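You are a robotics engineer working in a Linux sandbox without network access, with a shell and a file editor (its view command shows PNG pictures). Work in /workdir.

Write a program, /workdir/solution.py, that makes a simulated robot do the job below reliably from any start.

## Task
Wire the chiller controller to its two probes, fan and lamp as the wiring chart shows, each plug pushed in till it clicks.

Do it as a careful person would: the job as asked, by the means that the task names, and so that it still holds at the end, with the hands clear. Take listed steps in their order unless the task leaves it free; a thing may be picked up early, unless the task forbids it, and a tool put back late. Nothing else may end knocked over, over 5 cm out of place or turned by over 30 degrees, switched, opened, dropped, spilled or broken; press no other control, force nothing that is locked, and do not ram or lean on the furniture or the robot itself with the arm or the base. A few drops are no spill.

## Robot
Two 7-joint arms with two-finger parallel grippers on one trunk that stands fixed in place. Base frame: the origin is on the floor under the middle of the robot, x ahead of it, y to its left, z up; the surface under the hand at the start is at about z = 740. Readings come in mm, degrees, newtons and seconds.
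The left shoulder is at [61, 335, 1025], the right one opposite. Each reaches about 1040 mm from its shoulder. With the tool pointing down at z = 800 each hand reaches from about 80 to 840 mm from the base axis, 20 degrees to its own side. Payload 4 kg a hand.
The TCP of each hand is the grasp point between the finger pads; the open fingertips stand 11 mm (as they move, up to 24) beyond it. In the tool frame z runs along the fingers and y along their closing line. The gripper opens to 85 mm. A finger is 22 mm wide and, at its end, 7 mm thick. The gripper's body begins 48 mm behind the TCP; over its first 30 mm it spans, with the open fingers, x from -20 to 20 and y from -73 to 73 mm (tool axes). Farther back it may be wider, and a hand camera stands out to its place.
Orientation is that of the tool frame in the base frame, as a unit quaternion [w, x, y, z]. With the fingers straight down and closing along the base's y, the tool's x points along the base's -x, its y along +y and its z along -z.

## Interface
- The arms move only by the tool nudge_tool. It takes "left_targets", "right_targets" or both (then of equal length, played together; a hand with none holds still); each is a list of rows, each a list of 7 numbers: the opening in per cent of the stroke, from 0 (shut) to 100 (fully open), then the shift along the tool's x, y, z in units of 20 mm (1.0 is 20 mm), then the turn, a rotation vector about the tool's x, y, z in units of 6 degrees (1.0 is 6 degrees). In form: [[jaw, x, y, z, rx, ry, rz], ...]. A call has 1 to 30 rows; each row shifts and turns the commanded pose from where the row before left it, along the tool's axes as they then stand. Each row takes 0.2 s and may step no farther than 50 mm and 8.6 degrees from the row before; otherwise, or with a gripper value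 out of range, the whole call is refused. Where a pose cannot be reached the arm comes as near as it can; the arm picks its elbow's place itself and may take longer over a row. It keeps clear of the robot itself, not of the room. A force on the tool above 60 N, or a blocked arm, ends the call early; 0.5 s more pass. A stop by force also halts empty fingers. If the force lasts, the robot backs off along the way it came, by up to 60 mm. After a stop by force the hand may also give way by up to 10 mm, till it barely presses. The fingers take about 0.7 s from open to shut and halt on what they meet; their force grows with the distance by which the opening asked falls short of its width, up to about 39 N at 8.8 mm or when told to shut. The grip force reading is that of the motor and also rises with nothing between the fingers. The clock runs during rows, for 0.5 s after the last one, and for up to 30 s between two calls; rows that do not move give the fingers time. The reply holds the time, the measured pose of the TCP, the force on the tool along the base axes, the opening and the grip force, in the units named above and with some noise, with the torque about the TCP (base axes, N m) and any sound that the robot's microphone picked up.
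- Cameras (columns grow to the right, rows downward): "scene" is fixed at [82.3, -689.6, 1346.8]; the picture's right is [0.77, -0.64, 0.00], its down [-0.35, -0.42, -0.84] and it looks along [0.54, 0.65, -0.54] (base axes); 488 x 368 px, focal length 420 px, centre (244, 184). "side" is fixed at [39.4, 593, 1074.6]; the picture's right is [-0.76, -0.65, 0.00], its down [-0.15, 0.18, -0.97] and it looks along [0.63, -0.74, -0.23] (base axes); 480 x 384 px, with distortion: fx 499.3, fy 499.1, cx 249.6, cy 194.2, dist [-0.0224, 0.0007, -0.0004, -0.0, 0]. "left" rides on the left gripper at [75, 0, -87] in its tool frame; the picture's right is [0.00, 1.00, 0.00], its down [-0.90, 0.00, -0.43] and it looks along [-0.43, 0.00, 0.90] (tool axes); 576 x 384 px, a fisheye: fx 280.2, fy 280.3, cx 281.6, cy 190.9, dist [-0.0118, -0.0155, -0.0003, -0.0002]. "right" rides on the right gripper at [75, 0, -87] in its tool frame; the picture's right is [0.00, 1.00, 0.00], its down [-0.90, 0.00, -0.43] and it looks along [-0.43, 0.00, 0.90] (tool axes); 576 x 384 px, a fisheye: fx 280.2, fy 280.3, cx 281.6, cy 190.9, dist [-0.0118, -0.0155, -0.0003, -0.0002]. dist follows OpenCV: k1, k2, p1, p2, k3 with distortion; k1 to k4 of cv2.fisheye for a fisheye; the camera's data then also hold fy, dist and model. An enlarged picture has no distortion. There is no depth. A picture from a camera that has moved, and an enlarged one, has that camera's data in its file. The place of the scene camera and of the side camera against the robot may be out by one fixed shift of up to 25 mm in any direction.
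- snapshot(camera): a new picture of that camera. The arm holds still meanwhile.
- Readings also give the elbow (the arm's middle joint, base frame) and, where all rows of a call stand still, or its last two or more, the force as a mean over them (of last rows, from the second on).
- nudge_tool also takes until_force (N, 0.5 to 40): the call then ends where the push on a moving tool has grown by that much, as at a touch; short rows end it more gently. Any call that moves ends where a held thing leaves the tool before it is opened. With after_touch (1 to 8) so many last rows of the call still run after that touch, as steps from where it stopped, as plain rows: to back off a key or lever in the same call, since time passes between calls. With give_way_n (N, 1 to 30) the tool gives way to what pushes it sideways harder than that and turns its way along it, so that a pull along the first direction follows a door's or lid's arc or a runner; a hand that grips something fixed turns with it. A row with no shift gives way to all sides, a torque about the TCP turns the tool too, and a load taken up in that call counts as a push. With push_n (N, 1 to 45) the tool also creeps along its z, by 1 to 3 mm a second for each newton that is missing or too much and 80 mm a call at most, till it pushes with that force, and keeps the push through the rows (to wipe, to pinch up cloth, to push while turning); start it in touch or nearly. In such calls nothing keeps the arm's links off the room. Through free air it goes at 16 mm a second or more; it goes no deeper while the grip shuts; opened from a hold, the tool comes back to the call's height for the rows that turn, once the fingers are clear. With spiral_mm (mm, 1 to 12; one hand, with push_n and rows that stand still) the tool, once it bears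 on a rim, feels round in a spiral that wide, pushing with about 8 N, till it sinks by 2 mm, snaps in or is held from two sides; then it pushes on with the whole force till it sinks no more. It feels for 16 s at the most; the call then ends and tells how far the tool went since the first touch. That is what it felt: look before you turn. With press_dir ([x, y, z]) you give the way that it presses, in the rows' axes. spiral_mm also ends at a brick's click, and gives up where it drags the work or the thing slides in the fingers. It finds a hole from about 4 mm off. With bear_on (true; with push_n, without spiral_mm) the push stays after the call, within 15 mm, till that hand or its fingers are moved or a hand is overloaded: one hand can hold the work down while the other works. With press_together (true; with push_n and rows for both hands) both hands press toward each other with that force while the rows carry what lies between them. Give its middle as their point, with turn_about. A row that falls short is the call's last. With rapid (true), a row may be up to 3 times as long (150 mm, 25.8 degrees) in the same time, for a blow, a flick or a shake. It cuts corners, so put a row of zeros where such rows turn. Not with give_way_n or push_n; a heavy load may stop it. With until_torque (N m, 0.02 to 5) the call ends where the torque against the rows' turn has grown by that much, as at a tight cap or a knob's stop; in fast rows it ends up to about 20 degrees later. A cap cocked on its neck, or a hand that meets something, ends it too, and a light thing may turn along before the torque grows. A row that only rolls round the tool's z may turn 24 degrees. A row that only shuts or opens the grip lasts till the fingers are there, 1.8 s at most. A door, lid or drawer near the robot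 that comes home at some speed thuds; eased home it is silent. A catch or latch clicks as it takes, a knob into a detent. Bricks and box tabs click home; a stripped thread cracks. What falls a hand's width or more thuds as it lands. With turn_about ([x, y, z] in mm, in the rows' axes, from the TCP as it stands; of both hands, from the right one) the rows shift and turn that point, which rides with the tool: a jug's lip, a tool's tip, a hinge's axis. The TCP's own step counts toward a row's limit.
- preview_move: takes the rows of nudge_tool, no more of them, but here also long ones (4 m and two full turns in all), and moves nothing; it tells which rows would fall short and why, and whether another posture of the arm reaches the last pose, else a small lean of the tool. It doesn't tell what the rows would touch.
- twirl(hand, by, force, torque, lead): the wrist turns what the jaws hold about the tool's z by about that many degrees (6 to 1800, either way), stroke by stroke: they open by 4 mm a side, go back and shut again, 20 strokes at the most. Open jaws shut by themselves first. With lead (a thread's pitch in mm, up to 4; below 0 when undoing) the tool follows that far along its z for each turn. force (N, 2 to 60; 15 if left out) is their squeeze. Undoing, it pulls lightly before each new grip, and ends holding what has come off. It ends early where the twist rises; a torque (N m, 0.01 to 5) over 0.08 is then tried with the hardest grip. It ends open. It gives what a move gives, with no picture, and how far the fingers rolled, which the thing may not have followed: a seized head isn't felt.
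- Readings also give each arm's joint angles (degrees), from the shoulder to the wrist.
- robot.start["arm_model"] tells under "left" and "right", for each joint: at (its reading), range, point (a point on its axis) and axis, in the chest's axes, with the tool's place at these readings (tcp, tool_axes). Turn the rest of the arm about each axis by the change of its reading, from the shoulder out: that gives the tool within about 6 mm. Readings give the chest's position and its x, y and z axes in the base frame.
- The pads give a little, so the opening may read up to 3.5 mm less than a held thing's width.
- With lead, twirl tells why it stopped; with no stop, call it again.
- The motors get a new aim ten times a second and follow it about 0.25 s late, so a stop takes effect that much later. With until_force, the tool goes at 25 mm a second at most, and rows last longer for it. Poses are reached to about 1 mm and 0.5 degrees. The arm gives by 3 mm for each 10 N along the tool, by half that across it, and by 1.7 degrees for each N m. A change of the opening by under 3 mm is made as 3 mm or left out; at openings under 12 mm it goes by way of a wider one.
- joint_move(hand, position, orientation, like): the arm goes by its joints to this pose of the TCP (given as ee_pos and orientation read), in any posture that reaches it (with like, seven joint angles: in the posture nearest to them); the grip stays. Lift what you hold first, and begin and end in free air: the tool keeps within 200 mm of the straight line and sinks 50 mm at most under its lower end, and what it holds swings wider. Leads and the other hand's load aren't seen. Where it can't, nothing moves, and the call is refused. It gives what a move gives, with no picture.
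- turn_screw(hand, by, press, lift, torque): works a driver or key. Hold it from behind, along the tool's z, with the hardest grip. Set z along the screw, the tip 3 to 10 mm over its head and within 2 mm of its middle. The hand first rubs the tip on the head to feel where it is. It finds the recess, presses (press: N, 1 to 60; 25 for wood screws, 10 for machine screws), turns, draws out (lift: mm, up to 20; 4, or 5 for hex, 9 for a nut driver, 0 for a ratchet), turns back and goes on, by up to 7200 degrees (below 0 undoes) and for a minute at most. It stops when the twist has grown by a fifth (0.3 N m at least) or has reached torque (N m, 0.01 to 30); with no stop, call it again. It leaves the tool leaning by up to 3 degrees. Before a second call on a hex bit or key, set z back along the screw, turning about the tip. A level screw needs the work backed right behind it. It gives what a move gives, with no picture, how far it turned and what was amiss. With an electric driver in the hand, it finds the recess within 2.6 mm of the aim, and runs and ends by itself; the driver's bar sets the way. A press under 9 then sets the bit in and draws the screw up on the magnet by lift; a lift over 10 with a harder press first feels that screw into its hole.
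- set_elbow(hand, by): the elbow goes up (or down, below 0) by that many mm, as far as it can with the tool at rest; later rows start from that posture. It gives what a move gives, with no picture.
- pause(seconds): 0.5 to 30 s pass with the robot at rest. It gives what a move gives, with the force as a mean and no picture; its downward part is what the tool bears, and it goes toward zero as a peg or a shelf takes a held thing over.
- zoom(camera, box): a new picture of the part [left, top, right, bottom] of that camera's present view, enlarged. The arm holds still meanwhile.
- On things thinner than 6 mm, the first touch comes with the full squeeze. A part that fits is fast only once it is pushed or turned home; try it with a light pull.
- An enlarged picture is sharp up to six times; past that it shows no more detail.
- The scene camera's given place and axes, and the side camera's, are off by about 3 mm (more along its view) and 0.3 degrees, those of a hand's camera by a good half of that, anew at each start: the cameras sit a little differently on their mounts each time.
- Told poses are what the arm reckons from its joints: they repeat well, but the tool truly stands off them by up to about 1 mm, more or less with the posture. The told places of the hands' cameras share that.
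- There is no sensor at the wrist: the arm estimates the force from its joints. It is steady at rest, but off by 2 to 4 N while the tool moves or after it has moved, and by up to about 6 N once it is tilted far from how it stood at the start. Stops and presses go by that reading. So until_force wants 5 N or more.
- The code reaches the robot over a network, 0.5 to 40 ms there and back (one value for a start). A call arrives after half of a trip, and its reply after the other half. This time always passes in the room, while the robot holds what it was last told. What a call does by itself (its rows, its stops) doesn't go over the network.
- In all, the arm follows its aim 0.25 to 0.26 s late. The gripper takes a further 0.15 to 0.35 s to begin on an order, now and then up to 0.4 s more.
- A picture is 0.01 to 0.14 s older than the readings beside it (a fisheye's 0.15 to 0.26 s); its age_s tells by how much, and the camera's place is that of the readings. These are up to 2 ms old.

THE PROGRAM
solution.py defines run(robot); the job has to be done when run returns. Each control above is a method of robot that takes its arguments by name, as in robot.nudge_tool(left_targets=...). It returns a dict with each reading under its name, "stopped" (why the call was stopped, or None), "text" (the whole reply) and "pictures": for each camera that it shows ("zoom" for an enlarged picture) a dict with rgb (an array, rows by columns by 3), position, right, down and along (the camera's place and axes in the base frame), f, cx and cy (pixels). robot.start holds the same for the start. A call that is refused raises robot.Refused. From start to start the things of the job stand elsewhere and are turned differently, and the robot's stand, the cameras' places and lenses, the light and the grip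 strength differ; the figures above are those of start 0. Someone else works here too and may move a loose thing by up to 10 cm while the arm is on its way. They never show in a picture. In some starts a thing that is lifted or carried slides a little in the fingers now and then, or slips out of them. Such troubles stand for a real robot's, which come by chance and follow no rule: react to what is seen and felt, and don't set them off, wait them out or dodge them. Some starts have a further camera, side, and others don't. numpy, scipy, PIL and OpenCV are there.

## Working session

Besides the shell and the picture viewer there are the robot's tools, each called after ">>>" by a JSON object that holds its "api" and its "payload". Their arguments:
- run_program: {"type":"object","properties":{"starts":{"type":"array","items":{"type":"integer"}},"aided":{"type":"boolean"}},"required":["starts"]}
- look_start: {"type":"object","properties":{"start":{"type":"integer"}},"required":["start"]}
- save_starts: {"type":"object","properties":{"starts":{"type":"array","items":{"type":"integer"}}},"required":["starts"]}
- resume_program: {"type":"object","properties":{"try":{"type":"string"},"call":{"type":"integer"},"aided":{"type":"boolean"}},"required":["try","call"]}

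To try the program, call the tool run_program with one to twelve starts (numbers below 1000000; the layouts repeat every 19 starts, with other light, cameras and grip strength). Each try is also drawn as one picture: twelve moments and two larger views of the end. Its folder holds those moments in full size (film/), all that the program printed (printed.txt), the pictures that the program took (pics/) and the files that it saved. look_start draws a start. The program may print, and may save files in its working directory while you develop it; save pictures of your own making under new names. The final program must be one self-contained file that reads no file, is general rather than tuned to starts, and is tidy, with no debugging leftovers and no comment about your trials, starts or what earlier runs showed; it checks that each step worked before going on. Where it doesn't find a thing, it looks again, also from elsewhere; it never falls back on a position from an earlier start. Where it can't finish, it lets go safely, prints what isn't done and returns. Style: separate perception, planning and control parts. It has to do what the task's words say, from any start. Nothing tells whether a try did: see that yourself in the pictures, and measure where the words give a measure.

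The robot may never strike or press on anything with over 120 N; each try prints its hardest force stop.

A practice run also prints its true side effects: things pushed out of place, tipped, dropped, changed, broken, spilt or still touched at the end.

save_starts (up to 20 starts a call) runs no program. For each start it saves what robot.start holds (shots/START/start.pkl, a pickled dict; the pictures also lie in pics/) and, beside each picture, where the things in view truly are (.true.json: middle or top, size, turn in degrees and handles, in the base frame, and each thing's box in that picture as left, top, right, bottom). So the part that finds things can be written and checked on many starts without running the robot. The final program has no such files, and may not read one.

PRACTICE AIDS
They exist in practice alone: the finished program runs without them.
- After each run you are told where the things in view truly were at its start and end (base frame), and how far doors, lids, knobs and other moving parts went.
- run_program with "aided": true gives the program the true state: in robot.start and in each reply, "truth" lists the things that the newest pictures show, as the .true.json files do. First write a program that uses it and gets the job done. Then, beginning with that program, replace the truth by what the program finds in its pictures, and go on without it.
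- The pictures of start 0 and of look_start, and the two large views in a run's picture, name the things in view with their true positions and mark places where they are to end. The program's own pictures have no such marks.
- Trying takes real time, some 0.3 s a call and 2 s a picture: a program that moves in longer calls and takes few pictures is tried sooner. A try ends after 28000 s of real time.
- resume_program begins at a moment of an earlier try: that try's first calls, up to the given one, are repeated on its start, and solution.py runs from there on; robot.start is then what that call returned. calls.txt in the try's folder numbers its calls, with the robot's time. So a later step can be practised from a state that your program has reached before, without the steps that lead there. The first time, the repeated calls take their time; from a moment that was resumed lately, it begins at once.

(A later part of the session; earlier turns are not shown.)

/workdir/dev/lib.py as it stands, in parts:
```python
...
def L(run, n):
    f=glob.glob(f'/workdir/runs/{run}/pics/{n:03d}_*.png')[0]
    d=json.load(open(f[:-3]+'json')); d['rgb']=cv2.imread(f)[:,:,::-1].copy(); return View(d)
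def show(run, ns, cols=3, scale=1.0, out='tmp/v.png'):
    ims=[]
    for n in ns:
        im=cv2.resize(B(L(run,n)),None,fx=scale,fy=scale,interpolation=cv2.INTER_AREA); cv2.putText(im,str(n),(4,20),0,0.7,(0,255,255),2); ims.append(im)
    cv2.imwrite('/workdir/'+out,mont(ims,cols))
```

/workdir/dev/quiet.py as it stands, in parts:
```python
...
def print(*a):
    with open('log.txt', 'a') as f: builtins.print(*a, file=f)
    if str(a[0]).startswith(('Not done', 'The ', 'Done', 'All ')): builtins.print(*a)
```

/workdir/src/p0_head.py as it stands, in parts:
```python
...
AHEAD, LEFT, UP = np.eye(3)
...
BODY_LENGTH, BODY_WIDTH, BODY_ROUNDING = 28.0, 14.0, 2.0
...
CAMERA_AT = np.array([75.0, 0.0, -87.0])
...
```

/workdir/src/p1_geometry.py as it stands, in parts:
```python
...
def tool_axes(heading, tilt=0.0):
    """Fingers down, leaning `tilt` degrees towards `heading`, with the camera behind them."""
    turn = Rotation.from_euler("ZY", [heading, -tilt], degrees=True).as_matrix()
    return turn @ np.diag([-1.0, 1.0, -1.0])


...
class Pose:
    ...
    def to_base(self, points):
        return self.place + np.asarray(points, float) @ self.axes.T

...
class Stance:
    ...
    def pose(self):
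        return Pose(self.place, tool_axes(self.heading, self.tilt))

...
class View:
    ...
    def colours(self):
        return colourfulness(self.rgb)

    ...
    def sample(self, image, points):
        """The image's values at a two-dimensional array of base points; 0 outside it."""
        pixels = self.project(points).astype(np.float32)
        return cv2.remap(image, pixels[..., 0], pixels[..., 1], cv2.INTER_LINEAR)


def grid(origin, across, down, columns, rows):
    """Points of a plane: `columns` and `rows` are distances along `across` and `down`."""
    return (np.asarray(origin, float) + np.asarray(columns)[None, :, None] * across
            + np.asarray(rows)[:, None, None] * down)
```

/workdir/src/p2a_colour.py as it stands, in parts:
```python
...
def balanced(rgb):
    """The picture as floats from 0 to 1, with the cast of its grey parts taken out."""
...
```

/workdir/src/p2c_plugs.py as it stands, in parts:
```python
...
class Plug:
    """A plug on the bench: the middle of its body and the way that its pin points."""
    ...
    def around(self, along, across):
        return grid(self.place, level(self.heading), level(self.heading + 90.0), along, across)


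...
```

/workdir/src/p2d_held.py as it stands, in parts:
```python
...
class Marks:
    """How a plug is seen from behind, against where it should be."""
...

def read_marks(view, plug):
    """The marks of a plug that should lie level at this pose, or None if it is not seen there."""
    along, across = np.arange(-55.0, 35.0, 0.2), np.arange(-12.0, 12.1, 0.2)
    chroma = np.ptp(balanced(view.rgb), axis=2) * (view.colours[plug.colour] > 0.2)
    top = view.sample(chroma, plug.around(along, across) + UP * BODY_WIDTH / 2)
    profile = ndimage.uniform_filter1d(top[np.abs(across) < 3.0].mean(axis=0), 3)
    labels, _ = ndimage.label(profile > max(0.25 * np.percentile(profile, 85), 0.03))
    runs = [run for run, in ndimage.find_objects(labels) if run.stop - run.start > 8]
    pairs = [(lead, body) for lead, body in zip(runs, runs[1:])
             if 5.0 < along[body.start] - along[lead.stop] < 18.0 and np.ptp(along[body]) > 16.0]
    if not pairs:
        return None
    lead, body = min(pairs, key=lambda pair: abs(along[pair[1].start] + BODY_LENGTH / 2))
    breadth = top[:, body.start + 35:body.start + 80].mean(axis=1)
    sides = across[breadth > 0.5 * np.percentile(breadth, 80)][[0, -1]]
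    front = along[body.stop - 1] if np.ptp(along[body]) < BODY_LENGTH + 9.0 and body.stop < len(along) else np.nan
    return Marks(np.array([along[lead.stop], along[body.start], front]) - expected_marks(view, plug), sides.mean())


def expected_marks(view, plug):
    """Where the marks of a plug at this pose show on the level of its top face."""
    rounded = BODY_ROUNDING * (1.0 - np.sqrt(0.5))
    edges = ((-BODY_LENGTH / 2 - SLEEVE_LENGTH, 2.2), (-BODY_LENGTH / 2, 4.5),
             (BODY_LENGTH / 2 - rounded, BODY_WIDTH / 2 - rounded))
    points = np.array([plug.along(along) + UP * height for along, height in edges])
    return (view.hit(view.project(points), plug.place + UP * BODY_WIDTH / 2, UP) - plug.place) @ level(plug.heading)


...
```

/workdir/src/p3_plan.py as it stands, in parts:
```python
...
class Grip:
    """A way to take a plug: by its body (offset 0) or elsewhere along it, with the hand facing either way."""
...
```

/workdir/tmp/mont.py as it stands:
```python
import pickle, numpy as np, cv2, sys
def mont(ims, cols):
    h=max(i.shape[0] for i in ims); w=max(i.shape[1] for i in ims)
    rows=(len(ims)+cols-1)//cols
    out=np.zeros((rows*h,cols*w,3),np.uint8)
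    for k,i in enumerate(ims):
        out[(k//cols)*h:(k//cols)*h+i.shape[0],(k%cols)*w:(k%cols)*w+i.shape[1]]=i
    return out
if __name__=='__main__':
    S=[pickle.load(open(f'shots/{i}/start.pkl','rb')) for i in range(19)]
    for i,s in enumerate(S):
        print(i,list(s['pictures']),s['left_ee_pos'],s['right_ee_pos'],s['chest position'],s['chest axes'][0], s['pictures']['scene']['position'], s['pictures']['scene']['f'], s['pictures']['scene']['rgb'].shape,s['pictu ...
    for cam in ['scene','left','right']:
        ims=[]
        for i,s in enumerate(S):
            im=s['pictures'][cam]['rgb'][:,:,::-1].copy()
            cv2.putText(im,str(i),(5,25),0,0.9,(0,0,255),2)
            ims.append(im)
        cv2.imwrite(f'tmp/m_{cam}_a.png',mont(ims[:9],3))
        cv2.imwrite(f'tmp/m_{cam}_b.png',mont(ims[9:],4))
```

```bash
cd /workdir && ls runs; cat runs/013_start0/log.txt
```

```text
002_start0
003_start0
004_start0
005_start0
007_start10
007_start7
008_start0
008_start1
008_start2
008_start3
008_start4
008_start5
008_start6
008_start7
008_start8
008_start9
009_start0
010_start0
011_start0
012_start8
013_start0
013_start5
013_start9
face 662.5 middle -52.0 [('AIR PROBE', 'green', 289), ('COIL PROBE', 'blue', 180), ('PORT 1', 'red', 72), ('PORT 2', 'green', 24), ('PORT 3', 'yellow', -24), ('PORT 4', 'blue', -72), ('CASE FAN', 'red', -180), ('SHELF LAMP', 'yellow', -290)]
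  11.4 see y(51,214,88) b(152,-191,-92) y(81,-276,-103) b(134,303,88) r(122,132,86) r(40,-352,-78) g(229,106,98) g(151,-383,-80)
       == rake yellow PORT 3 Grip(hand='left', offset=0.0, turn=0.0, height=2.6) 
  14.2    close look [-1.4  2.3] -0.9
  17.0    rake behind True heel [14.2 -3.9 -5.4]
  23.4 see y(84,211,100) b(152,-191,-93) y(81,-277,-102) b(134,303,89) r(122,132,87) r(39,-352,-78) g(230,106,97) g(150,-383,-80)
       == rake red CASE FAN Grip(hand='right', offset=0.0, turn=0.0, height=2.6) 
  26.4    close look [0.8 1.8] -0.8
  29.4    rake behind True heel [13.3  5.8 -5.6]
  36.3 see y(83,211,98) b(152,-190,-92) y(82,-276,-101) b(134,303,88) r(122,132,87) g(230,106,96) r(82,-356,-97) g(150,-383,-79)
       == connect yellow PORT 3 Grip(hand='left', offset=0.0, turn=0.0, height=2.6) 
  40.9    close look [0.5 2.4] -0.1
  45.2    width 13.9 above 0.4 off [0.2 0.1 0.5] F [-2.3  0.   0. ]
  45.2    marks [ 0.2 -0.6 -0.4] -1.3 width 13.9
  51.2    marks [ 0.  -0.8 -0.8] -0.3 width 13.9
  51.2    holes [array([-1.4,  1. ])] slide [-0.2 -0.2 -0.4]
  54.0    entered 6.4 F [1.  0.6 1.3]
  62.1    clicked True depth 31.8 at [1.8 0.2 0.3] 6:-1 10:-1 12:1 13:4 18:3 19:6 20:11 21:14 21:19 26:14 30:15 32:17
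  68.6 see b(152,-190,-92) y(83,-284,-86) b(134,302,88) r(123,132,87) g(230,105,98) r(82,-356,-99) g(151,-383,-82)
       == connect yellow SHELF LAMP Grip(hand='right', offset=0.0, turn=0.0, height=5.6) 
  72.7    close look [-2.9  1.3] -2.5
  77.0    width 13.9 above -0.3 off [ 0.3 -0.2 -0.2] F [-0.3 -0.3  0.7]
  77.0    marks [-0.3 -2.4 -0.4] -1.7 width 13.9
  82.3    marks [-1.9 -4.  -2.4] -1.5 width 13.9
  82.3    holes [array([-0.8,  0.5])] slide [-1.6 -1.6 -2. ]
  85.1    entered 6.7 F [-0.8  2.1 -1.2]
  92.4    clicked True depth 32.9 at [2.9 0.5 0.2] 7:1 11:1 13:4 15:7 18:6 20:8 22:13 23:18 26:17 30:18 33:18
  98.1 see b(153,-191,-93) b(133,303,88) r(122,132,88) g(229,106,95) r(83,-355,-100) g(151,-382,-80)
       == connect red CASE FAN Grip(hand='right', offset=0.0, turn=0.0, height=2.6) 
 102.6    close look [-0.6  2.4] 0.8
 107.1    width 13.9 above -0.2 off [-0.  -0.   0.1] F [-0.5  0.3  0.5]
 107.1    marks [ 1.6 -0.6  1.4] -1.8 width 13.9
 112.7    marks [ 0.2 -0.3  0.2] -1.5 width 13.9
 112.7    holes [array([-0. ,  0.6])] slide [-1.4  0.2 -1.2]
 115.5    entered 7.6 F [-1.9 -0.1  1.1]
 122.1    clicked True depth 31.4 at [ 1.4  0.7 -0.2] 8:2 11:2 13:6 16:5 19:6 20:10 21:15 22:19 28:14 31:14
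 128.0 see b(152,-192,-91) b(133,303,86) r(126,140,119) g(229,106,98) g(152,-383,-81)
       == connect red PORT 1 Grip(hand='left', offset=0.0, turn=0.0, height=5.6) 
 132.9    close look [-0.8  2.8] -0.7
 137.0    width 13.9 above 0.1 off [-0.2 -0.3  0.1] F [-2.2  0.2  1.1]
 137.0    marks [-0.2 -1.1 -0.6] -1.3 width 13.9
 142.5    marks [-0.6 -1.6 -1.4] -0.5 width 13.9
 142.5    holes [array([-1.2,  1.1])] slide [-0.4 -0.6 -0.8]
 145.3    entered 7.1 F [ 0.2 -0.5 -1. ]
 151.9    clicked True depth 31.9 at [ 1.9 -0.3 -0.1] 7:-0 10:-0 13:1 16:3 19:3 21:6 23:9 24:11 28:11 32:9
 158.0 see b(153,-191,-84) b(134,303,87) g(230,107,98) g(151,-383,-80)
       == connect green AIR PROBE Grip(hand='left', offset=0.0, turn=0.0, height=2.6) 
 162.6    close look [0.5 0.6] 0.9
 167.1    width 13.9 above 0.5 off [-0.2 -0.2  0.5] F [0.1 0.1 2.5]
 167.1    marks [ 0.4 -0.4 -0.4] -1.1 width 13.9
 174.5    marks [-0.2 -1.  -1.2] -0.1 width 13.9
 174.5    holes [array([-1.5,  1.9])] slide [-0.6 -0.6 -0.8]
 177.4    entered 7.1 F [-2.   0.8 -0.6]
 183.9    clicked True depth 31.8 at [ 1.8  0.4 -0.3] 7:2 11:2 13:4 16:7 19:5 21:9 22:13 25:14 28:14 32:15
 189.7 see b(152,-191,-83) b(134,302,88) g(184,-125,-88)
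       == connect green PORT 2 Grip(hand='right', offset=0.0, turn=0.0, height=5.6) 
 194.1    close look [-1.8  0.6] -1.6
 198.2    width 13.9 above -0.3 off [ 0.5  0.  -0.2] F [0.1 0.3 0.4]
 198.2    marks [-0.3 -3.  -0.2] -2.2 width 13.9
 203.4    marks None None width 13.9
The green plug for PORT 2: the plug slipped out.
 217.1 see b(152,-191,-83) b(133,302,88)
       == connect blue COIL PROBE Grip(hand='left', offset=0.0, turn=0.0, height=2.6) 
 221.5    close look [-0.4  2.1] 0.8
 225.8    width 13.9 above -0.0 off [ 0.1  0.4 -0. ] F [ 0.2 -0.5  0.3]
 225.8    marks [-0.6 -1.5 -1.4] -1.1 width 13.9
 230.8    marks [-0.2 -1.9  nan] -0.1 width 13.9
 230.8    holes [array([0.8, 1.8])] slide [ 0.4 -0.4  nan]
 233.6    entered 6.2 F [-0.8 -1.8 -1.3]
 240.2    clicked True depth 29.8 at [-0.2 -0.1  0.5] 6:1 10:0 12:3 15:4 18:7 19:11 22:11 26:11 28:11 30:15
 246.2 see b(152,-186,-88)
       == connect blue PORT 4 Grip(hand='right', offset=0.0, turn=0.0, height=5.6) 
 250.5    close look [-1.9  1.1] -3.3
 254.6    width 13.9 above 1.0 off [ 0.1 -0.4  1. ] F [ 1.2 -1.1  2.5]
 254.6    marks [-1.4 -1.9  3.2] -1.8 width 13.9
 259.7    marks [-2.3 -3.4  2.4] -1.8 width 13.9
 259.7    holes [array([-1.4, -0.4])] slide [-0.9 -1.5 -0.8]
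 262.5    entered 2.3 F [-7.7 -2.   2.9]
 273.5    spiral 19.8 at [-10.2   0.4  -0.8] stopped in row 2 (right hand): it sank and bears again, or is held from two sides; the commanded pose is now the measured one
 279.4    clicked True depth 33.3 at [ 3.3  0.7 -1.2] 20:2 20:5 20:10 20:16 20:22 20:27 26:24 31:21 33:23
 285.7 see g(192,-104,-76)
       == connect green PORT 2 Grip(hand='right', offset=0.0, turn=0.0, height=5.6) 
 289.6    close look [1.6 0.3] 0.1
 293.7    width 13.9 above -0.4 off [ 0.5 -0.2 -0.1] F [-0.4  0.7 -0.3]
 293.7    marks [-0.1 -2.2 -0.4] -1.8 width 13.9
 298.3    marks [-0.9 -2.6 -0.8] -1.5 width 13.9
 298.3    holes [array([0. , 0.1])] slide [-0.8 -0.4 -0.4]
 301.1    entered 7.4 F [ 0.   1.6 -1.1]
 308.4    clicked True depth 31.5 at [ 1.5  0.6 -0.5] 7:-0 11:1 12:5 13:9 19:6 19:10 20:14 21:18 22:22 29:17 32:16
Not done: []
```

```bash
cd /workdir && ls runs/013_start0/pics | grep png | tr '\n' ' '; echo; grep -n "zoom\|snapshot" runs/013_start0/calls.txt | awk '{print $0}' | cut -c1-90 | sed -n 1,80p
```

```text
000_left.png 000_right.png 000_scene.png 000_side.png 005_zoom.png 006_zoom.png 007_zoom.png 008_zoom.png 010_left.png 011_zoom.png 014_left.png 015_right.png 018_left.png 027_left.png 028_right.png 031_right.png 040_left.png 041_right.png 045_left.png 049_zoom.png 052_zoom.png 073_left.png 074_right.png 077_right.png 082_zoom.png 085_zoom.png 104_left.png 105_right.png 109_right.png 114_zoom.png 117_zoom.png 135_left.png 136_right.png 139_left.png 144_zoom.png 147_zoom.png 164_left.png 165_right.png 169_left.png 174_zoom.png 177_zoom.png 195_left.png 196_right.png 199_right.png 204_zoom.png 206_zoom.png 207_right.png 215_left.png 216_right.png 220_left.png 224_zoom.png 226_zoom.png 244_left.png 245_right.png 248_right.png 252_zoom.png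 255_zoom.png 273_left.png 274_right.png 278_right.png 282_zoom.png 284_zoom.png 302_left.png 303_right.png 305_zoom.png 306_zoom.png 307_zoom.png 308_zoom.png 
4:4 6.6 s zoom
5:5 6.8 s zoom
6:6 7.0 s zoom
7:7 7.2 s zoom
9:9 9.3 s snapshot
10:10 9.4 s zoom
12:12 11.4 s snapshot
13:13 11.5 s snapshot
16:16 14.2 s snapshot
23:23 23.5 s snapshot
24:24 23.5 s snapshot
27:27 26.4 s snapshot
34:34 36.3 s snapshot
35:35 36.4 s snapshot
38:38 40.9 s snapshot
42:42 45.2 s zoom
44:44 51.3 s zoom
62:62 68.6 s snapshot
63:63 68.7 s snapshot
66:66 72.8 s snapshot
70:70 77.1 s zoom
72:72 82.3 s zoom
89:89 98.1 s snapshot
90:90 98.1 s snapshot
93:93 102.6 s snapshot
97:97 107.1 s zoom
99:99 112.7 s zoom
115:115 128.0 s snapshot
116:116 128.1 s snapshot
119:119 133.0 s snapshot
123:123 137.1 s zoom
125:125 142.5 s zoom
141:141 158.1 s snapshot
142:142 158.1 s snapshot
145:145 162.7 s snapshot
149:149 167.2 s zoom
152:152 174.6 s zoom
168:168 189.7 s snapshot
169:169 189.7 s snapshot
172:172 194.1 s snapshot
176:176 198.2 s zoom
178:178 203.4 s zoom
179:179 203.6 s snapshot
186:186 217.2 s snapshot
187:187 217.2 s snapshot
190:190 221.5 s snapshot
194:194 225.8 s zoom
196:196 230.9 s zoom
212:212 246.3 s snapshot
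213:213 246.3 s snapshot
216:216 250.5 s snapshot
220:220 254.6 s zoom
222:222 259.7 s zoom
239:239 285.7 s snapshot
240:240 285.8 s snapshot
243:243 289.6 s snapshot
247:247 293.7 s zoom
249:249 298.4 s zoom
266:266 314.8 s snapshot
267:267 314.8 s snapshot
269:269 316.9 s zoom
270:270 316.9 s zoom
271:271 317.0 s zoom
272:272 317.0 s zoom
```

```bash
cd /workdir && grep -v "close look\|width 13.9 above\|^ *[0-9.]* *marks \[" runs/013_start5/log.txt; echo; grep -v "close look\|width 13.9 above\|^ *[0-9.]* *marks \[" runs/013_start9/log.txt
```

```text
face 563.0 middle -49.6 [('AIR PROBE', 'green', 288), ('COIL PROBE', 'blue', 179), ('PORT 1', 'red', 72), ('PORT 2', 'green', 24), ('PORT 3', 'yellow', -24), ('PORT 4', 'blue', -72), ('CASE FAN', 'red', -180), ('SHELF LAMP', 'yellow', -289)]
  10.8 see y(91,246,92) y(89,-247,-94) b(173,-207,-89) g(223,188,94) b(199,286,94) g(197,-303,-90) r(151,117,102) r(44,-364,-76)
       == rake red CASE FAN Grip(hand='right', offset=0.0, turn=0.0, height=2.6) 
  16.7    rake behind True heel [13.4  5.4 -5.4]
  23.4 see y(89,-245,-95) y(90,245,90) b(173,-206,-88) g(223,188,95) b(198,286,94) g(197,-302,-88) r(150,117,102) r(80,-368,-93)
       == connect red PORT 1 Grip(hand='left', offset=0.0, turn=0.0, height=2.6) 
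  37.0    holes [array([-5.9, -0.3])] slide [0.2 0.2 0.2]
  39.6    entered 7.2 F [ 0.8  1.3 -0.1]
  46.1    clicked True depth 32.4 at [ 2.4 -0.  -0.2] 7:-1 11:-1 13:-0 15:5 20:3 21:6 22:8 23:12 29:8 32:9
  52.0 see y(94,-244,-81) y(91,245,91) b(173,-207,-88) g(223,189,96) b(199,286,94) g(197,-302,-91) r(77,-356,-90)
       == connect red CASE FAN Grip(hand='right', offset=0.0, turn=0.0, height=2.6) 
  65.7    holes [array([-1.3, -0.9])] slide [-0.3 -0.6 -0.4]
  68.7    entered 7.1 F [-0.4  1.8  0.6]
  75.2    clicked True depth 31.8 at [ 1.8  0.3 -0.2] 7:0 11:0 13:4 16:3 19:4 20:8 22:13 25:12 29:12 32:11
  80.9 see y(107,-233,-76) y(91,245,90) b(173,-207,-88) g(223,189,95) b(199,286,94) g(197,-302,-92)
       == connect blue PORT 4 Grip(hand='right', offset=0.0, turn=0.0, height=2.6) 
  94.6    holes [array([-1.8, -0.5])] slide [-0.6 -1.  -1. ]
  97.3    entered 7.5 F [0.9 0.4 0.1]
 104.6    clicked True depth 32.5 at [ 2.5  0.1 -0.2] 8:-1 11:-1 13:3 14:5 19:4 20:6 21:11 22:16 27:14 30:15 33:15
 110.7 see y(107,-233,-77) y(90,245,91) g(223,189,92) b(198,284,89) g(197,-303,-89)
       == connect blue COIL PROBE Grip(hand='left', offset=0.0, turn=0.0, height=2.6) 
 123.8    holes [array([-6. ,  0.2])] slide [0.4 0.2 nan]
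 126.4    entered 6.8 F [0.4 0.5 0.4]
 132.9    clicked True depth 33.4 at [ 3.4  0.4 -0.1] 7:-0 10:1 14:1 17:3 19:3 22:5 24:9 27:9 30:10 33:9
 138.4 see y(107,-234,-76) y(91,245,90) g(224,188,92) g(197,-303,-90)
       == connect yellow SHELF LAMP Grip(hand='right', offset=0.0, turn=0.0, height=2.6) 
 151.3    holes [array([-1.1, -1. ])] slide [ 0.1 -0.6 -0.6]
 154.1    entered 6.4 F [-0.4 -1.4  0.9]
 160.6    clicked True depth 31.9 at [ 1.9 -0.3  0.4] 6:0 10:0 13:3 16:4 19:3 21:8 22:12 25:10 29:10 32:11
 166.5 see g(223,189,92) g(198,-303,-90) y(116,124,75)
       == connect yellow PORT 3 Grip(hand='left', offset=0.0, turn=0.0, height=2.6) 
 179.3    holes [array([-7. , -0.8])] slide [-0.2 -0.4 -0.2]
 181.9    entered 7.0 F [-0.4 -0.6  1. ]
 190.6    clicked True depth 34.6 at [ 4.6 -0.1 -0. ] 7:0 10:-0 14:1 15:3 17:5 20:4 22:8 23:11 24:15 24:18 30:15 32:16 35:17
 197.1 see g(224,187,93) g(197,-303,-90)
       == connect green AIR PROBE Grip(hand='left', offset=0.0, turn=0.0, height=2.6) 
 211.2    holes [array([-5.8,  1.2])] slide [-0.2 -0.4 -0.4]
 213.9    entered 6.6 F [-0.8  2.2  1. ]
 221.2    clicked True depth 32.4 at [2.4 0.4 0.3] 7:1 10:-1 13:1 15:6 19:6 21:8 22:14 23:18 26:14 30:15 32:17
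 227.1 see g(202,-112,-89)
       == connect green PORT 2 Grip(hand='right', offset=0.0, turn=0.0, height=2.6) 
 240.7    holes [array([-1. ,  0.1])] slide [-0.3 -0.6 -0.4]
 243.5    entered 8.2 F [-0.2 -0.3 -0.1]
 250.7    clicked True depth 31.9 at [ 1.9 -0.3 -0.3] 8:0 11:1 13:4 16:5 19:6 20:10 21:14 22:17 26:15 29:16 32:16
Not done: []

face 661.9 middle 47.2 [('AIR PROBE', 'green', 293), ('COIL PROBE', 'blue', 182), ('PORT 1', 'red', 72), ('PORT 2', 'green', 24), ('PORT 3', 'yellow', -24), ('PORT 4', 'blue', -71), ('CASE FAN', 'red', -178), ('SHELF LAMP', 'yellow', -286)]
  10.4 see b(191,-212,-89) b(195,283,91) g(226,175,95) g(220,-318,-92) y(79,134,115) y(144,-329,-95) r(116,88,98) r(59,-395,-83)
       == connect red PORT 1 Grip(hand='left', offset=0.0, turn=0.0, height=2.6) 
  24.3    holes [array([4.1, 2.9])] slide [ 0.   0.  -0.2]
  27.1    entered 7.2 F [-1.4 -1.4 -0.6]
  33.1    clicked True depth 27.5 at [-2.5 -0.3 -0.1] 7:1 9:6 13:3 15:7 16:10 17:15 20:15 24:16 28:16
  39.1 see b(191,-212,-90) b(195,282,90) g(227,173,93) g(219,-318,-94) y(80,133,113) y(144,-329,-95) r(72,-339,-71)
       == connect red CASE FAN Grip(hand='right', offset=0.0, turn=0.0, height=2.6) 
  51.8    holes [array([-4.2, -0.5])] slide [0.2 0.2 0.4]
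  54.4    entered 7.3 F [-1.1  2.   0.7]
  61.0    clicked True depth 32.1 at [2.1 0.7 0.2] 7:1 11:1 13:2 17:4 20:6 21:9 22:9 25:11 29:11 32:11
  66.7 see b(192,-212,-89) b(195,282,88) g(227,173,93) g(220,-318,-92) y(79,133,112) y(145,-329,-95)
       == rake yellow PORT 3 Grip(hand='left', offset=0.0, turn=0.0, height=2.6) 
  72.3    rake behind True heel [14.2  3.5 -5.4]
  78.8 see b(191,-211,-89) b(196,283,91) g(228,175,93) g(220,-317,-93) y(107,133,115) y(144,-329,-95)
       == connect blue COIL PROBE Grip(hand='left', offset=0.0, turn=0.0, height=2.6) 
  92.2    holes [array([3.4, 0.1])] slide [-0.2 -0.8  nan]
  95.0    entered 7.0 F [0.6 0.3 0.2]
 100.9    clicked True depth 27.0 at [-3.   0.2  0.2] 7:-1 9:3 11:3 15:3 16:7 17:13 21:12 24:13 27:13
 106.8 see b(191,-206,-87) g(227,173,95) g(219,-318,-94) y(107,132,114) y(144,-329,-94)
       == connect blue PORT 4 Grip(hand='right', offset=0.0, turn=0.0, height=2.6) 
 119.8    holes [array([-5.4,  1.1])] slide [-0.5  0.  -0.2]
 122.4    entered 7.1 F [0.3 1.3 0.4]
 129.8    clicked True depth 33.5 at [ 3.5  0.4 -0.3] 7:-0 11:-0 13:1 15:3 19:6 22:6 22:9 23:16 27:14 30:14 34:15
 135.9 see g(227,173,97) g(220,-318,-95) y(107,131,114) y(145,-330,-94)
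       == connect yellow SHELF LAMP Grip(hand='right', offset=0.0, turn=0.0, height=2.6) 
 149.4    holes [array([-3.9, -1.6])] slide [0.6 0.6 0.6]
 152.0    entered 6.8 F [ 1.8  0.2 -0.9]
 158.7    clicked True depth 31.9 at [ 1.9  0.6 -0.1] 7:-2 10:-1 13:1 16:3 19:4 20:7 22:12 25:12 28:12 32:13
 164.6 see g(227,173,93) g(220,-318,-93) y(106,127,78)
       == connect yellow PORT 3 Grip(hand='left', offset=0.0, turn=0.0, height=2.6) 
 177.6    holes [array([3.4, 3.3])] slide [ 0.  -0.2  0.2]
 180.4    entered 6.5 F [-0.2  2.8 -0.7]
 186.4    clicked True depth 26.5 at [-3.5 -0.4  0.3] 7:0 9:4 12:6 16:6 17:10 17:12 20:14 24:13 27:12
 192.9 see g(227,174,98) g(220,-318,-94)
       == connect green AIR PROBE Grip(hand='left', offset=0.0, turn=0.0, height=2.6) 
 207.8    holes [array([ 3.9, -0.6])] slide [-0.3 -0.6 -0.6]
 210.8    entered 7.2 F [-1.8 -0.5  1. ]
 216.1    clicked True depth 26.9 at [-3.1 -0.2  0.1] 7:2 10:4 12:4 16:5 17:8 20:9 24:9 27:8
 221.8 see g(208,-107,-90)
       == connect green PORT 2 Grip(hand='right', offset=0.0, turn=0.0, height=2.6) 
 235.5    holes [array([-6.6,  2.2])] slide [-0.4  0.6  0.4]
 238.1    entered 6.6 F [-2.2  0.2 -1.9]
 246.2    clicked True depth 34.7 at [ 4.7  0.3 -0.2] 7:2 11:3 14:4 16:6 19:8 22:7 23:10 24:14 27:15 30:15 33:17 35:18
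Not done: []
```

```bash
cd /workdir && python3 -c "
exec(open('dev/lib.py').read())
show('013_start0',[204,206,207,252,255,226],3,1.0)
print(L('013_start0',206).rgb.shape)
"
```

```text
(576, 576, 3)
```

View /workdir/tmp/v.png

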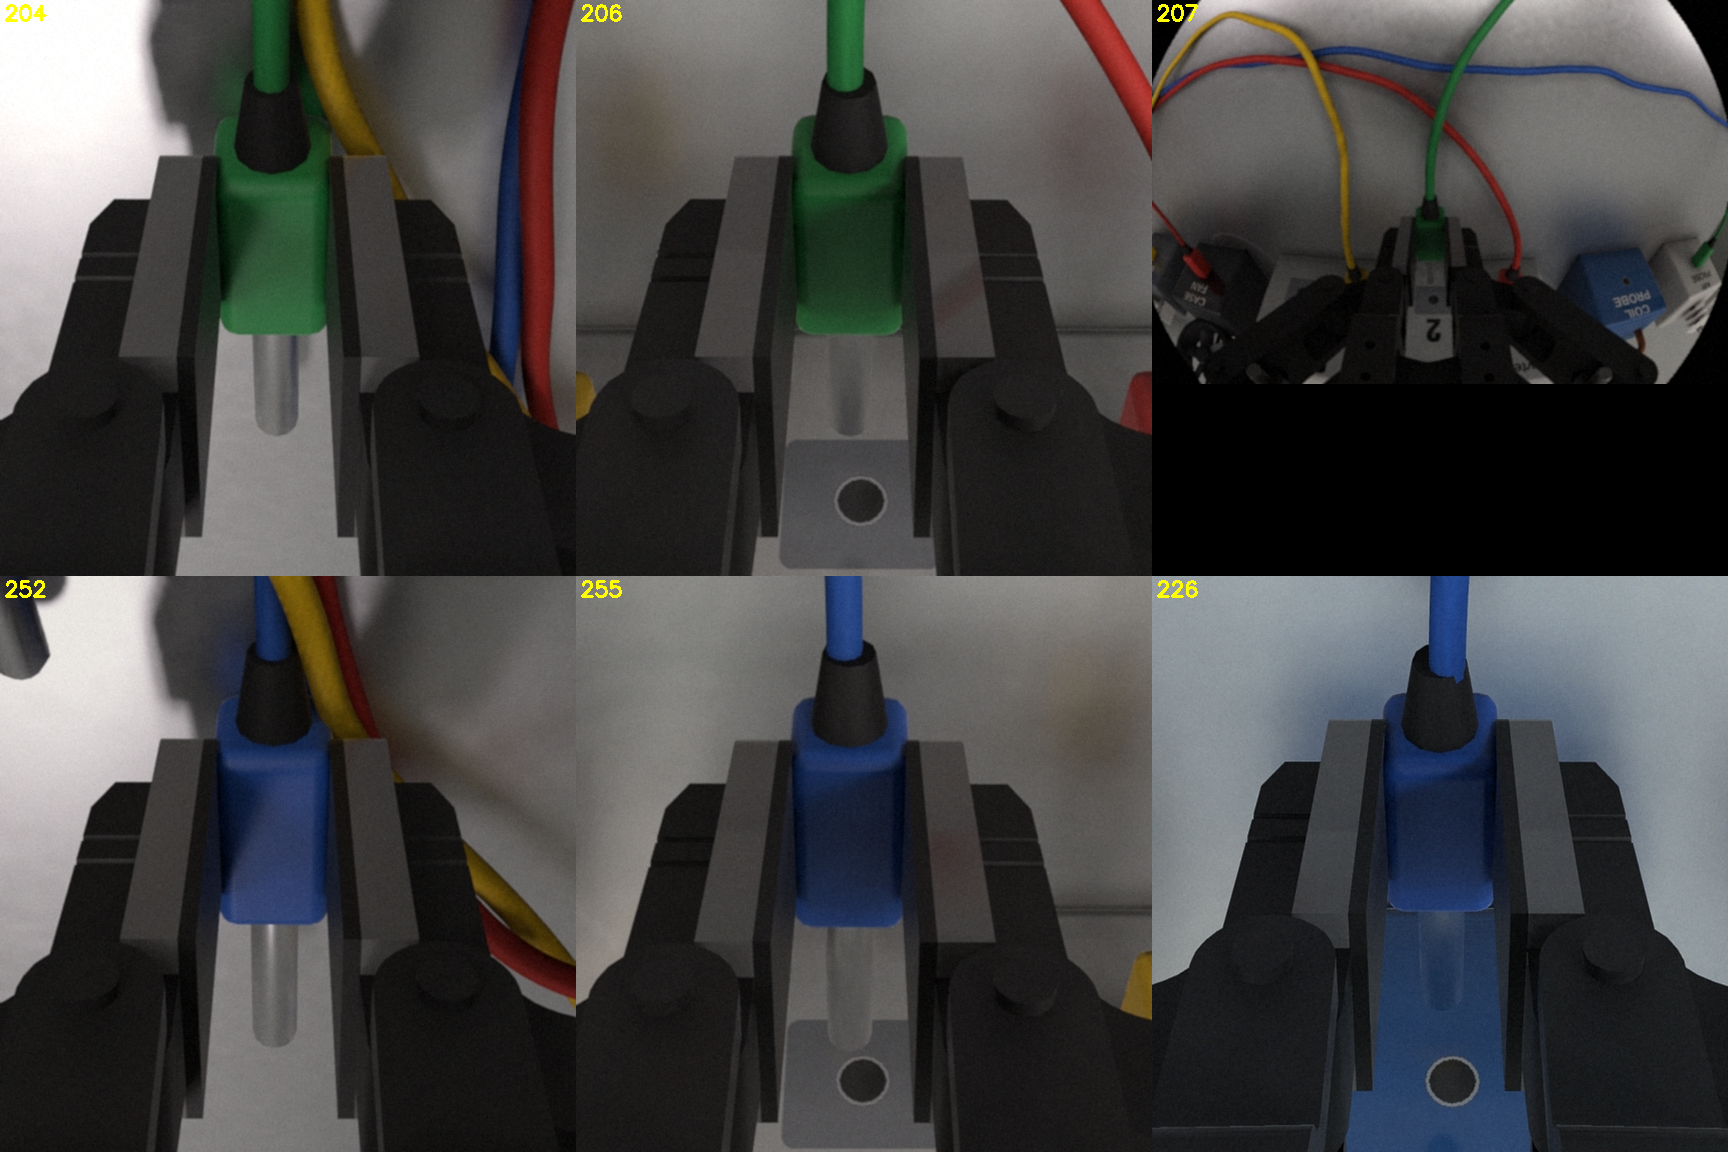

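```bash
cd /workdir && cat > tmp/t1.py <<'E'
exec(open('dev/lib.py').read())
import matplotlib; matplotlib.use('Agg'); import matplotlib.pyplot as plt
fig,ax=plt.subplots(4,2,figsize=(14,10))
for a,(n,c,h) in zip(ax.ravel(),[(206,'green',5.3),(226,'blue',2.6),(255,'blue',6.6),(177,'green',3.1),(117,'red',2.7),(85,'yellow',5.4),(147,'red',5.7),(284,'green',5.2)]):
    v=L('013_start0',n); A=tool_axes(0,14); pose=Pose(v.place-A@CAMERA_AT,A)
    plug=Plug(c,pose.to_base(Grip('left',height=h).point),0.0)
    along, across = np.arange(-55.0, 35.0, 0.2), np.arange(-12.0, 12.1, 0.2)
    pts=plug.around(along, across) + UP * BODY_WIDTH / 2
    chroma = np.ptp(balanced(v.rgb), axis=2) * (v.colours[c] > 0.2)
    a.plot(along,v.sample(chroma,pts)[np.abs(across)<3].mean(0),label='chroma')
    a.plot(along,v.sample(v.colours[c],pts)[np.abs(across)<3].mean(0),label='sat'); a.set_title(f'{n} {c} {read_marks(v,plug)}'); a.grid()
plt.tight_layout(); plt.savefig('tmp/v.png',dpi=80)
E
python3 tmp/t1.py
```

```text
Traceback (most recent call last):
  File "/workdir/tmp/t1.py", line 2, in <module>
    import matplotlib; matplotlib.use('Agg'); import matplotlib.pyplot as plt
    ^^^^^^^^^^^^^^^^^
ModuleNotFoundError: No module named 'matplotlib'
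```

View /workdir/tmp/v.png

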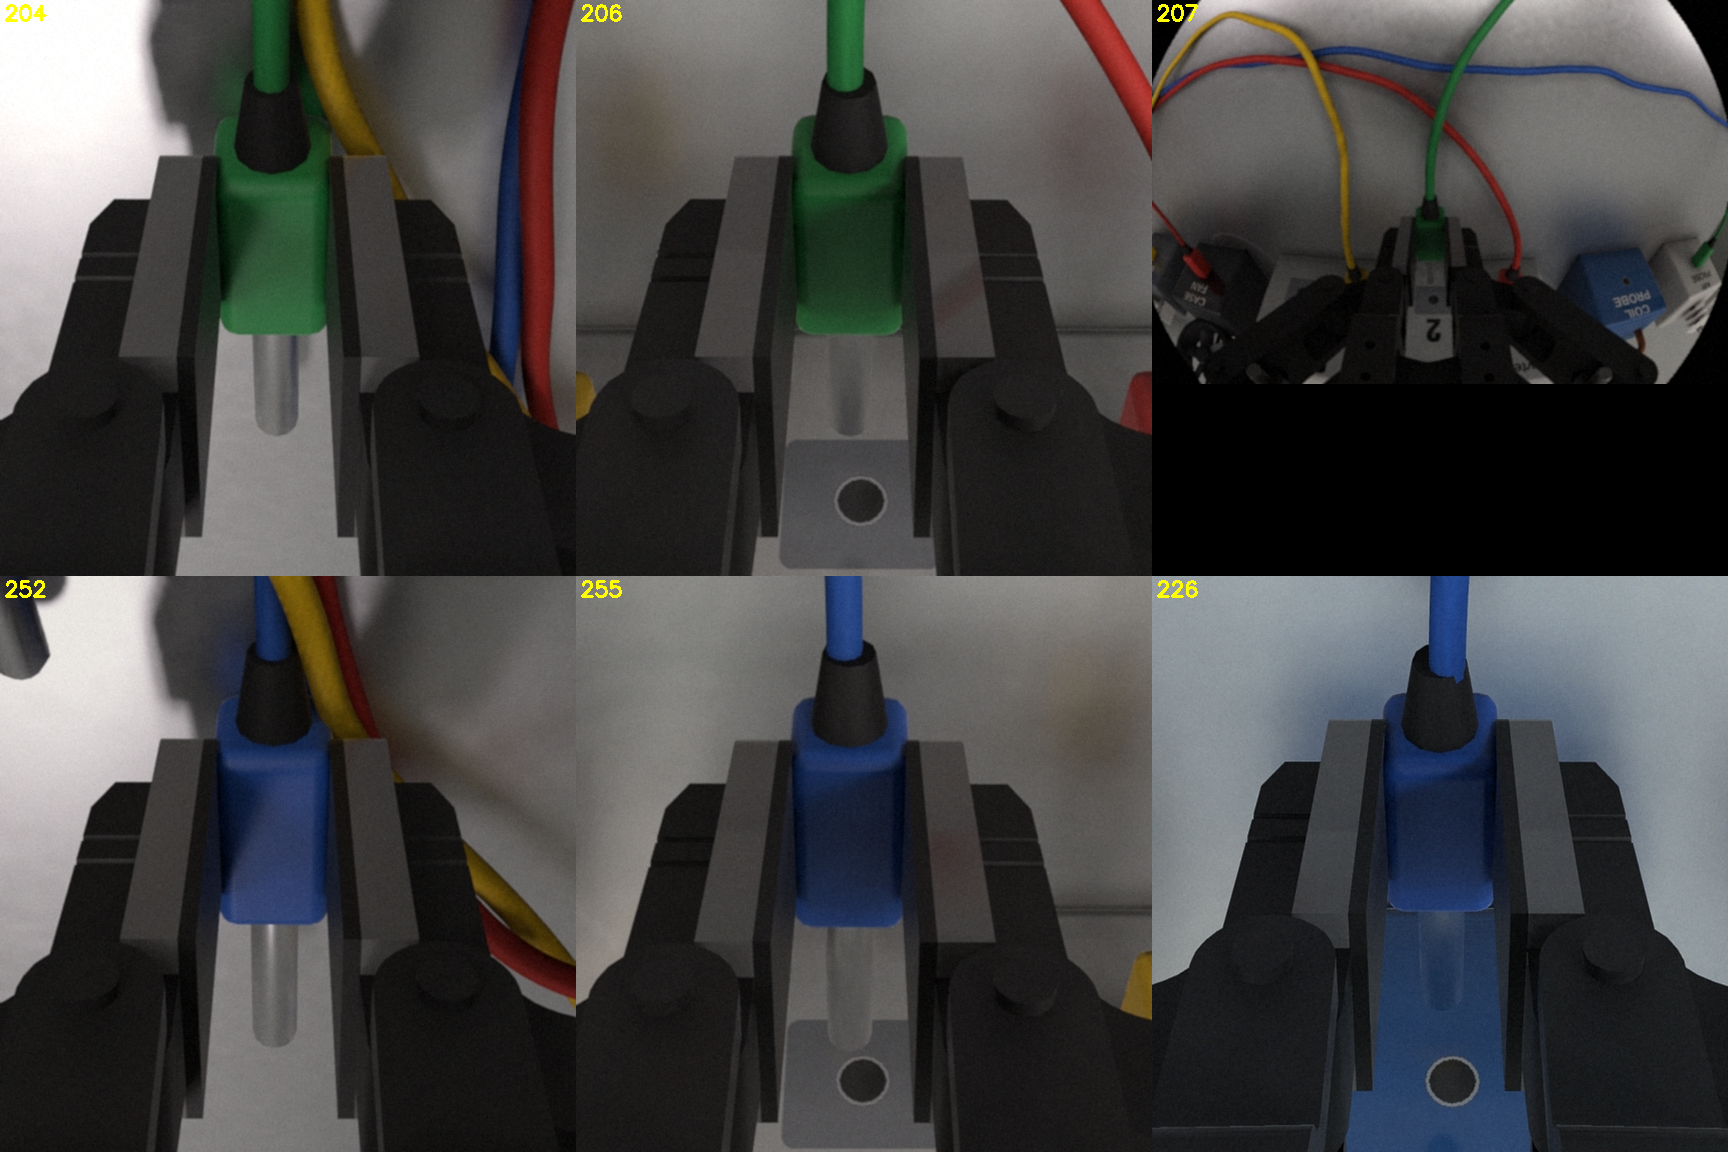

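```bash
cd /workdir && cat >> dev/lib.py <<'E'
def plot(x, ys, title='', size=(420,170), ymax=1.0):
    im=np.full((size[1],size[0],3),255,np.uint8)
    X=((np.asarray(x)-x[0])/(x[-1]-x[0])*(size[0]-1))
    for t in np.arange(np.ceil(x[0]/10)*10,x[-1],10):
        u=int((t-x[0])/(x[-1]-x[0])*(size[0]-1)); cv2.line(im,(u,0),(u,size[1]),(120,120,120) if t==0 else (220,220,220),1)
    for y,c in zip(ys,[(255,0,0),(0,0,255),(0,140,0),(0,0,0)]):
        cv2.polylines(im,[np.c_[X,(1-np.asarray(y)/ymax)*(size[1]-1)].astype(np.int32)],False,c,1,cv2.LINE_AA)
    cv2.putText(im,title,(3,12),0,0.4,(0,0,0),1); cv2.rectangle(im,(0,0),(size[0]-1,size[1]-1),(0,0,0)); return im
E
cat > tmp/t1.py <<'E'
exec(open('dev/lib.py').read())
ims=[]
for (n,c,h) in [(206,'green',5.3),(226,'blue',2.6),(255,'blue',6.6),(177,'green',3.1),(117,'red',2.7),(85,'yellow',5.4),(147,'red',5.7),(284,'green',5.2)]:
    v=L('013_start0',n); A=tool_axes(0,14); pose=Pose(v.place-A@CAMERA_AT,A)
    plug=Plug(c,pose.to_base(Grip('left',height=h).point),0.0)
    along, across = np.arange(-55.0, 35.0, 0.2), np.arange(-12.0, 12.1, 0.2)
    pts=plug.around(along, across) + UP * BODY_WIDTH / 2
    chroma = np.ptp(balanced(v.rgb), axis=2) * (v.colours[c] > 0.2)
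    m=read_marks(v,plug)
    ims.append(plot(along,[v.sample(chroma,pts)[np.abs(across)<3].mean(0),v.sample(v.colours[c],pts)[np.abs(across)<3].mean(0)],f'{n} {c} {m and m.ahead}'))
cv2.imwrite('tmp/v.png',mont(ims,2))
E
python3 tmp/t1.py && echo ok
```

```text
ok
```

View /workdir/tmp/v.png

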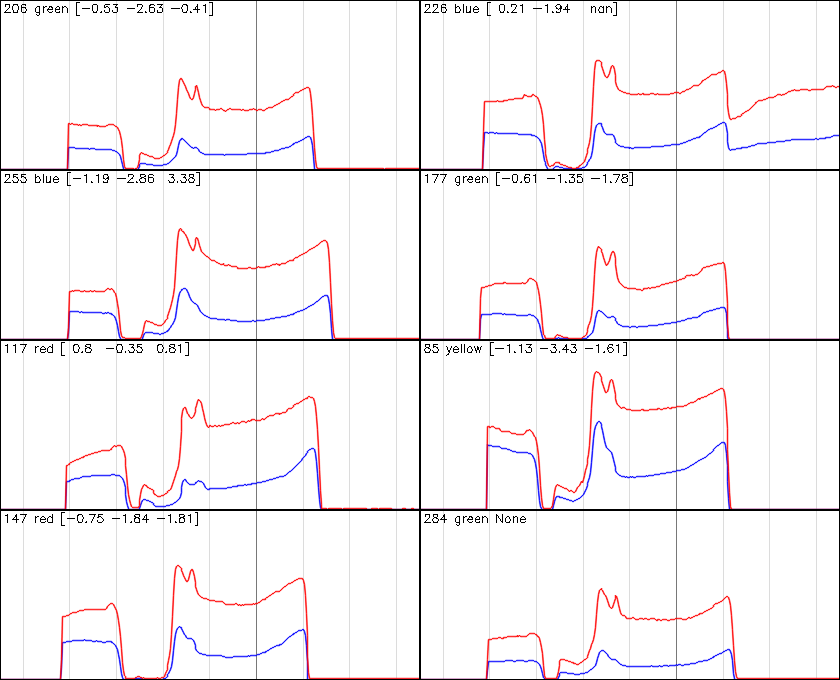

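```bash
cd /workdir && python3 - <<'E'
import re
s=open('src/p2d_held.py').read()
a=s.index('def read_marks'); b=s.index('def expected_marks')
s=s[:a]+'''def steepest(profile, places, low, high):
    """The place between `low` and `high` at which a profile rises most steeply."""
    slope = ndimage.gaussian_filter1d(profile, 3.0, order=1)
    return places[np.argmax(np.where((places > low) & (places < high), slope, -np.inf))]


def read_marks(view, plug):
    """The marks of a plug that should lie level at this pose, or None if it is not seen there."""
    along, across = np.arange(-55.0, 40.0, 0.2), np.arange(-14.0, 14.1, 0.2)
    points = plug.around(along, across) + UP * BODY_WIDTH / 2
    strength = view.sample(view.colours[plug.colour], points)
    top = view.sample(np.ptp(balanced(view.rgb), axis=2), points) * (strength > 0.12)
    breadth = top[:, np.abs(along + 5.0) < 4.0].mean(axis=1)
    sides = steepest(breadth, across, -12.0, -2.0), steepest(-breadth, across, 2.0, 12.0)
    middle = np.abs(across - np.mean(sides)) < 1.5
    profile, colour = top[middle].mean(axis=0), strength[middle].mean(axis=0)
    base = steepest(profile, along, -33.0, -2.0)
    end, front = steepest(-profile, along, base - 17.0, base - 6.0), steepest(-profile, along, base + 19.0, base + 40.0)
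    sleeve, body = np.median(colour[(along > end) & (along < base)]), np.median(colour[(along > base) & (along < front)])
    if body < max(0.2, 2.0 * sleeve) or abs(np.ptp(sides) - BODY_WIDTH) > 3.0:
        return None
    return Marks(np.array([end, base, front]) - expected_marks(view, plug), float(np.mean(sides)))


'''+s[b:]
open('src/p2d_held.py','w').write(s)
E
cat > tmp/t1.py <<'E'
exec(open('dev/lib.py').read())
import re
for run in ['013_start0','013_start5','013_start9']:
    log=open(f'runs/{run}/log.txt').read()
    mv=re.findall(r"== connect (\w+) .*?hand='(\w+)'.*?height=([\d.]+)",log)
    ab=re.findall(r"above (-?[\d.]+)",log); ms=re.findall(r"marks (.*) width",log)
    zs=sorted(int(f.split('/')[-1][:3]) for f in glob.glob(f'runs/{run}/pics/*_zoom.png'))[5:-4]
    for i,(c,hand,h) in enumerate(mv):
        n=zs[2*i+1]; v=L(run,n); A=tool_axes(0,14); pose=Pose(v.place-A@CAMERA_AT,A)
        plug=Plug(c,pose.to_base(Grip('left',height=float(h)+float(ab[i])).point),0.0)
        m=read_marks(v,plug)
        print(run,n,c[:3],hand[0],h,m and (m.ahead.round(1),round(m.aside,1),round(m.ahead[2]-m.ahead[0],1)),'  old',ms[2*i+1])
E
python3 tmp/t1.py
```

```text
013_start0 52 yel l 2.6 (array([-0. , -0.2, -0.8]), -0.8, np.float64(-0.8))   old [ 0.  -0.8 -0.8] -0.3
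013_start0 85 yel r 5.6 (array([-1.5, -1.4, -1.8]), -1.4, np.float64(-0.3))   old [-1.9 -4.  -2.4] -1.5
013_start0 117 red r 2.6 (array([0. , 0.3, 0. ]), -1.6, np.float64(0.0))   old [ 0.2 -0.3  0.2] -1.5
013_start0 147 red l 5.6 (array([-0.9, -1. , -1.8]), -0.1, np.float64(-0.9))   old [-0.6 -1.6 -1.4] -0.5
013_start0 177 gre l 2.6 (array([-0.8, -0.7, -1.8]), -0.3, np.float64(-1.0))   old [-0.2 -1.  -1.2] -0.1
013_start0 206 gre r 5.6 (array([-0.7, -0.4, -0.4]), -1.5, np.float64(0.3))   old None None
013_start0 226 blu l 2.6 (array([-0.2, -1.1, -1.8]), -0.3, np.float64(-1.6))   old [-0.2 -1.9  nan] -0.1
013_start0 255 blu r 5.6 (array([-1.6, -0.5,  3.2]), -1.7, np.float64(4.8))   old [-2.3 -3.4  2.4] -1.8
013_start0 284 gre r 5.6 (array([-0.7, -0.4, -0.6]), -1.9, np.float64(0.1))   old [-0.9 -2.6 -0.8] -1.5
013_start5 39 red l 2.6 (array([-1. , -1.5, -2.6]), 0.8, np.float64(-1.6))   old [-0.4 -1.2 -2. ] 0.2
013_start5 69 red r 2.6 (array([-0.4, -0.5, -1. ]), 0.5, np.float64(-0.6))   old [-0.9 -1.9 -1.8] -0.2
013_start5 100 blu r 2.6 (array([-2.4, -2.5, -3.4]), 0.6, np.float64(-1.0))   old [-2.6 -3.7 -3.8] -0.4
013_start5 131 blu l 2.6 (array([-1.2, -1.5, -3. ]), 0.9, np.float64(-1.8))   old [-0.4 -1.4  nan] 0.2
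013_start5 160 yel r 2.6 (array([-1. , -1.4, -2.6]), -0.1, np.float64(-1.6))   old [-0.4 -1.8 -2. ] -0.2
013_start5 189 yel l 2.6 (array([-1. , -1.1, -2.4]), 1.0, np.float64(-1.4))   old [-0.6 -1.1 -1.8] -0.0
013_start5 221 gre l 2.6 (array([-0.8, -1.1, -2.6]), -0.9, np.float64(-1.8))   old [-0.4 -1.3 -2.2] 0.1
013_start5 251 gre r 2.6 (array([ 0.4,  0.3, -0.2]), 0.5, np.float64(-0.6))   old [-0.5 -1.5 -1.4] -0.1
013_start9 26 red l 2.6 (array([1. , 1.4, 2.8]), 0.2, np.float64(1.8))   old [1.  1.  2.8] -0.3
013_start9 55 red r 2.6 (array([-0.6, -1.1, -2.2]), 0.6, np.float64(-1.6))   old [-0.4 -1.5 -2.2] -0.2
013_start9 98 blu l 2.6 (array([-1.6, -1.2, -0.4]), 0.8, np.float64(1.2))   old [-1.6 -1.9  nan] -0.1
013_start9 127 blu r 2.6 (array([-1.2, -1.3, -2.4]), 0.8, np.float64(-1.2))   old [-0.8 -1.5 -2.4] -0.1
013_start9 158 yel r 2.6 (array([-1.4, -1.9, -3.4]), 1.0, np.float64(-2.0))   old [-0.1 -1.  -1.8] -0.0
013_start9 187 yel l 2.6 (array([-0.2,  0.4,  1.6]), -0.4, np.float64(1.8))   old [-0.6 -0.7  1.4] -0.2
013_start9 214 gre l 2.6 (array([0.2, 0.8, 1.8]), 0.4, np.float64(1.6))   old [ 0.  -0.1  1.4] -0.1
013_start9 241 gre r 2.6 (array([-0.6, -0.5, -2.2]), 0.9, np.float64(-1.6))   old [1.1 1.2 0.2] -0.6
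```

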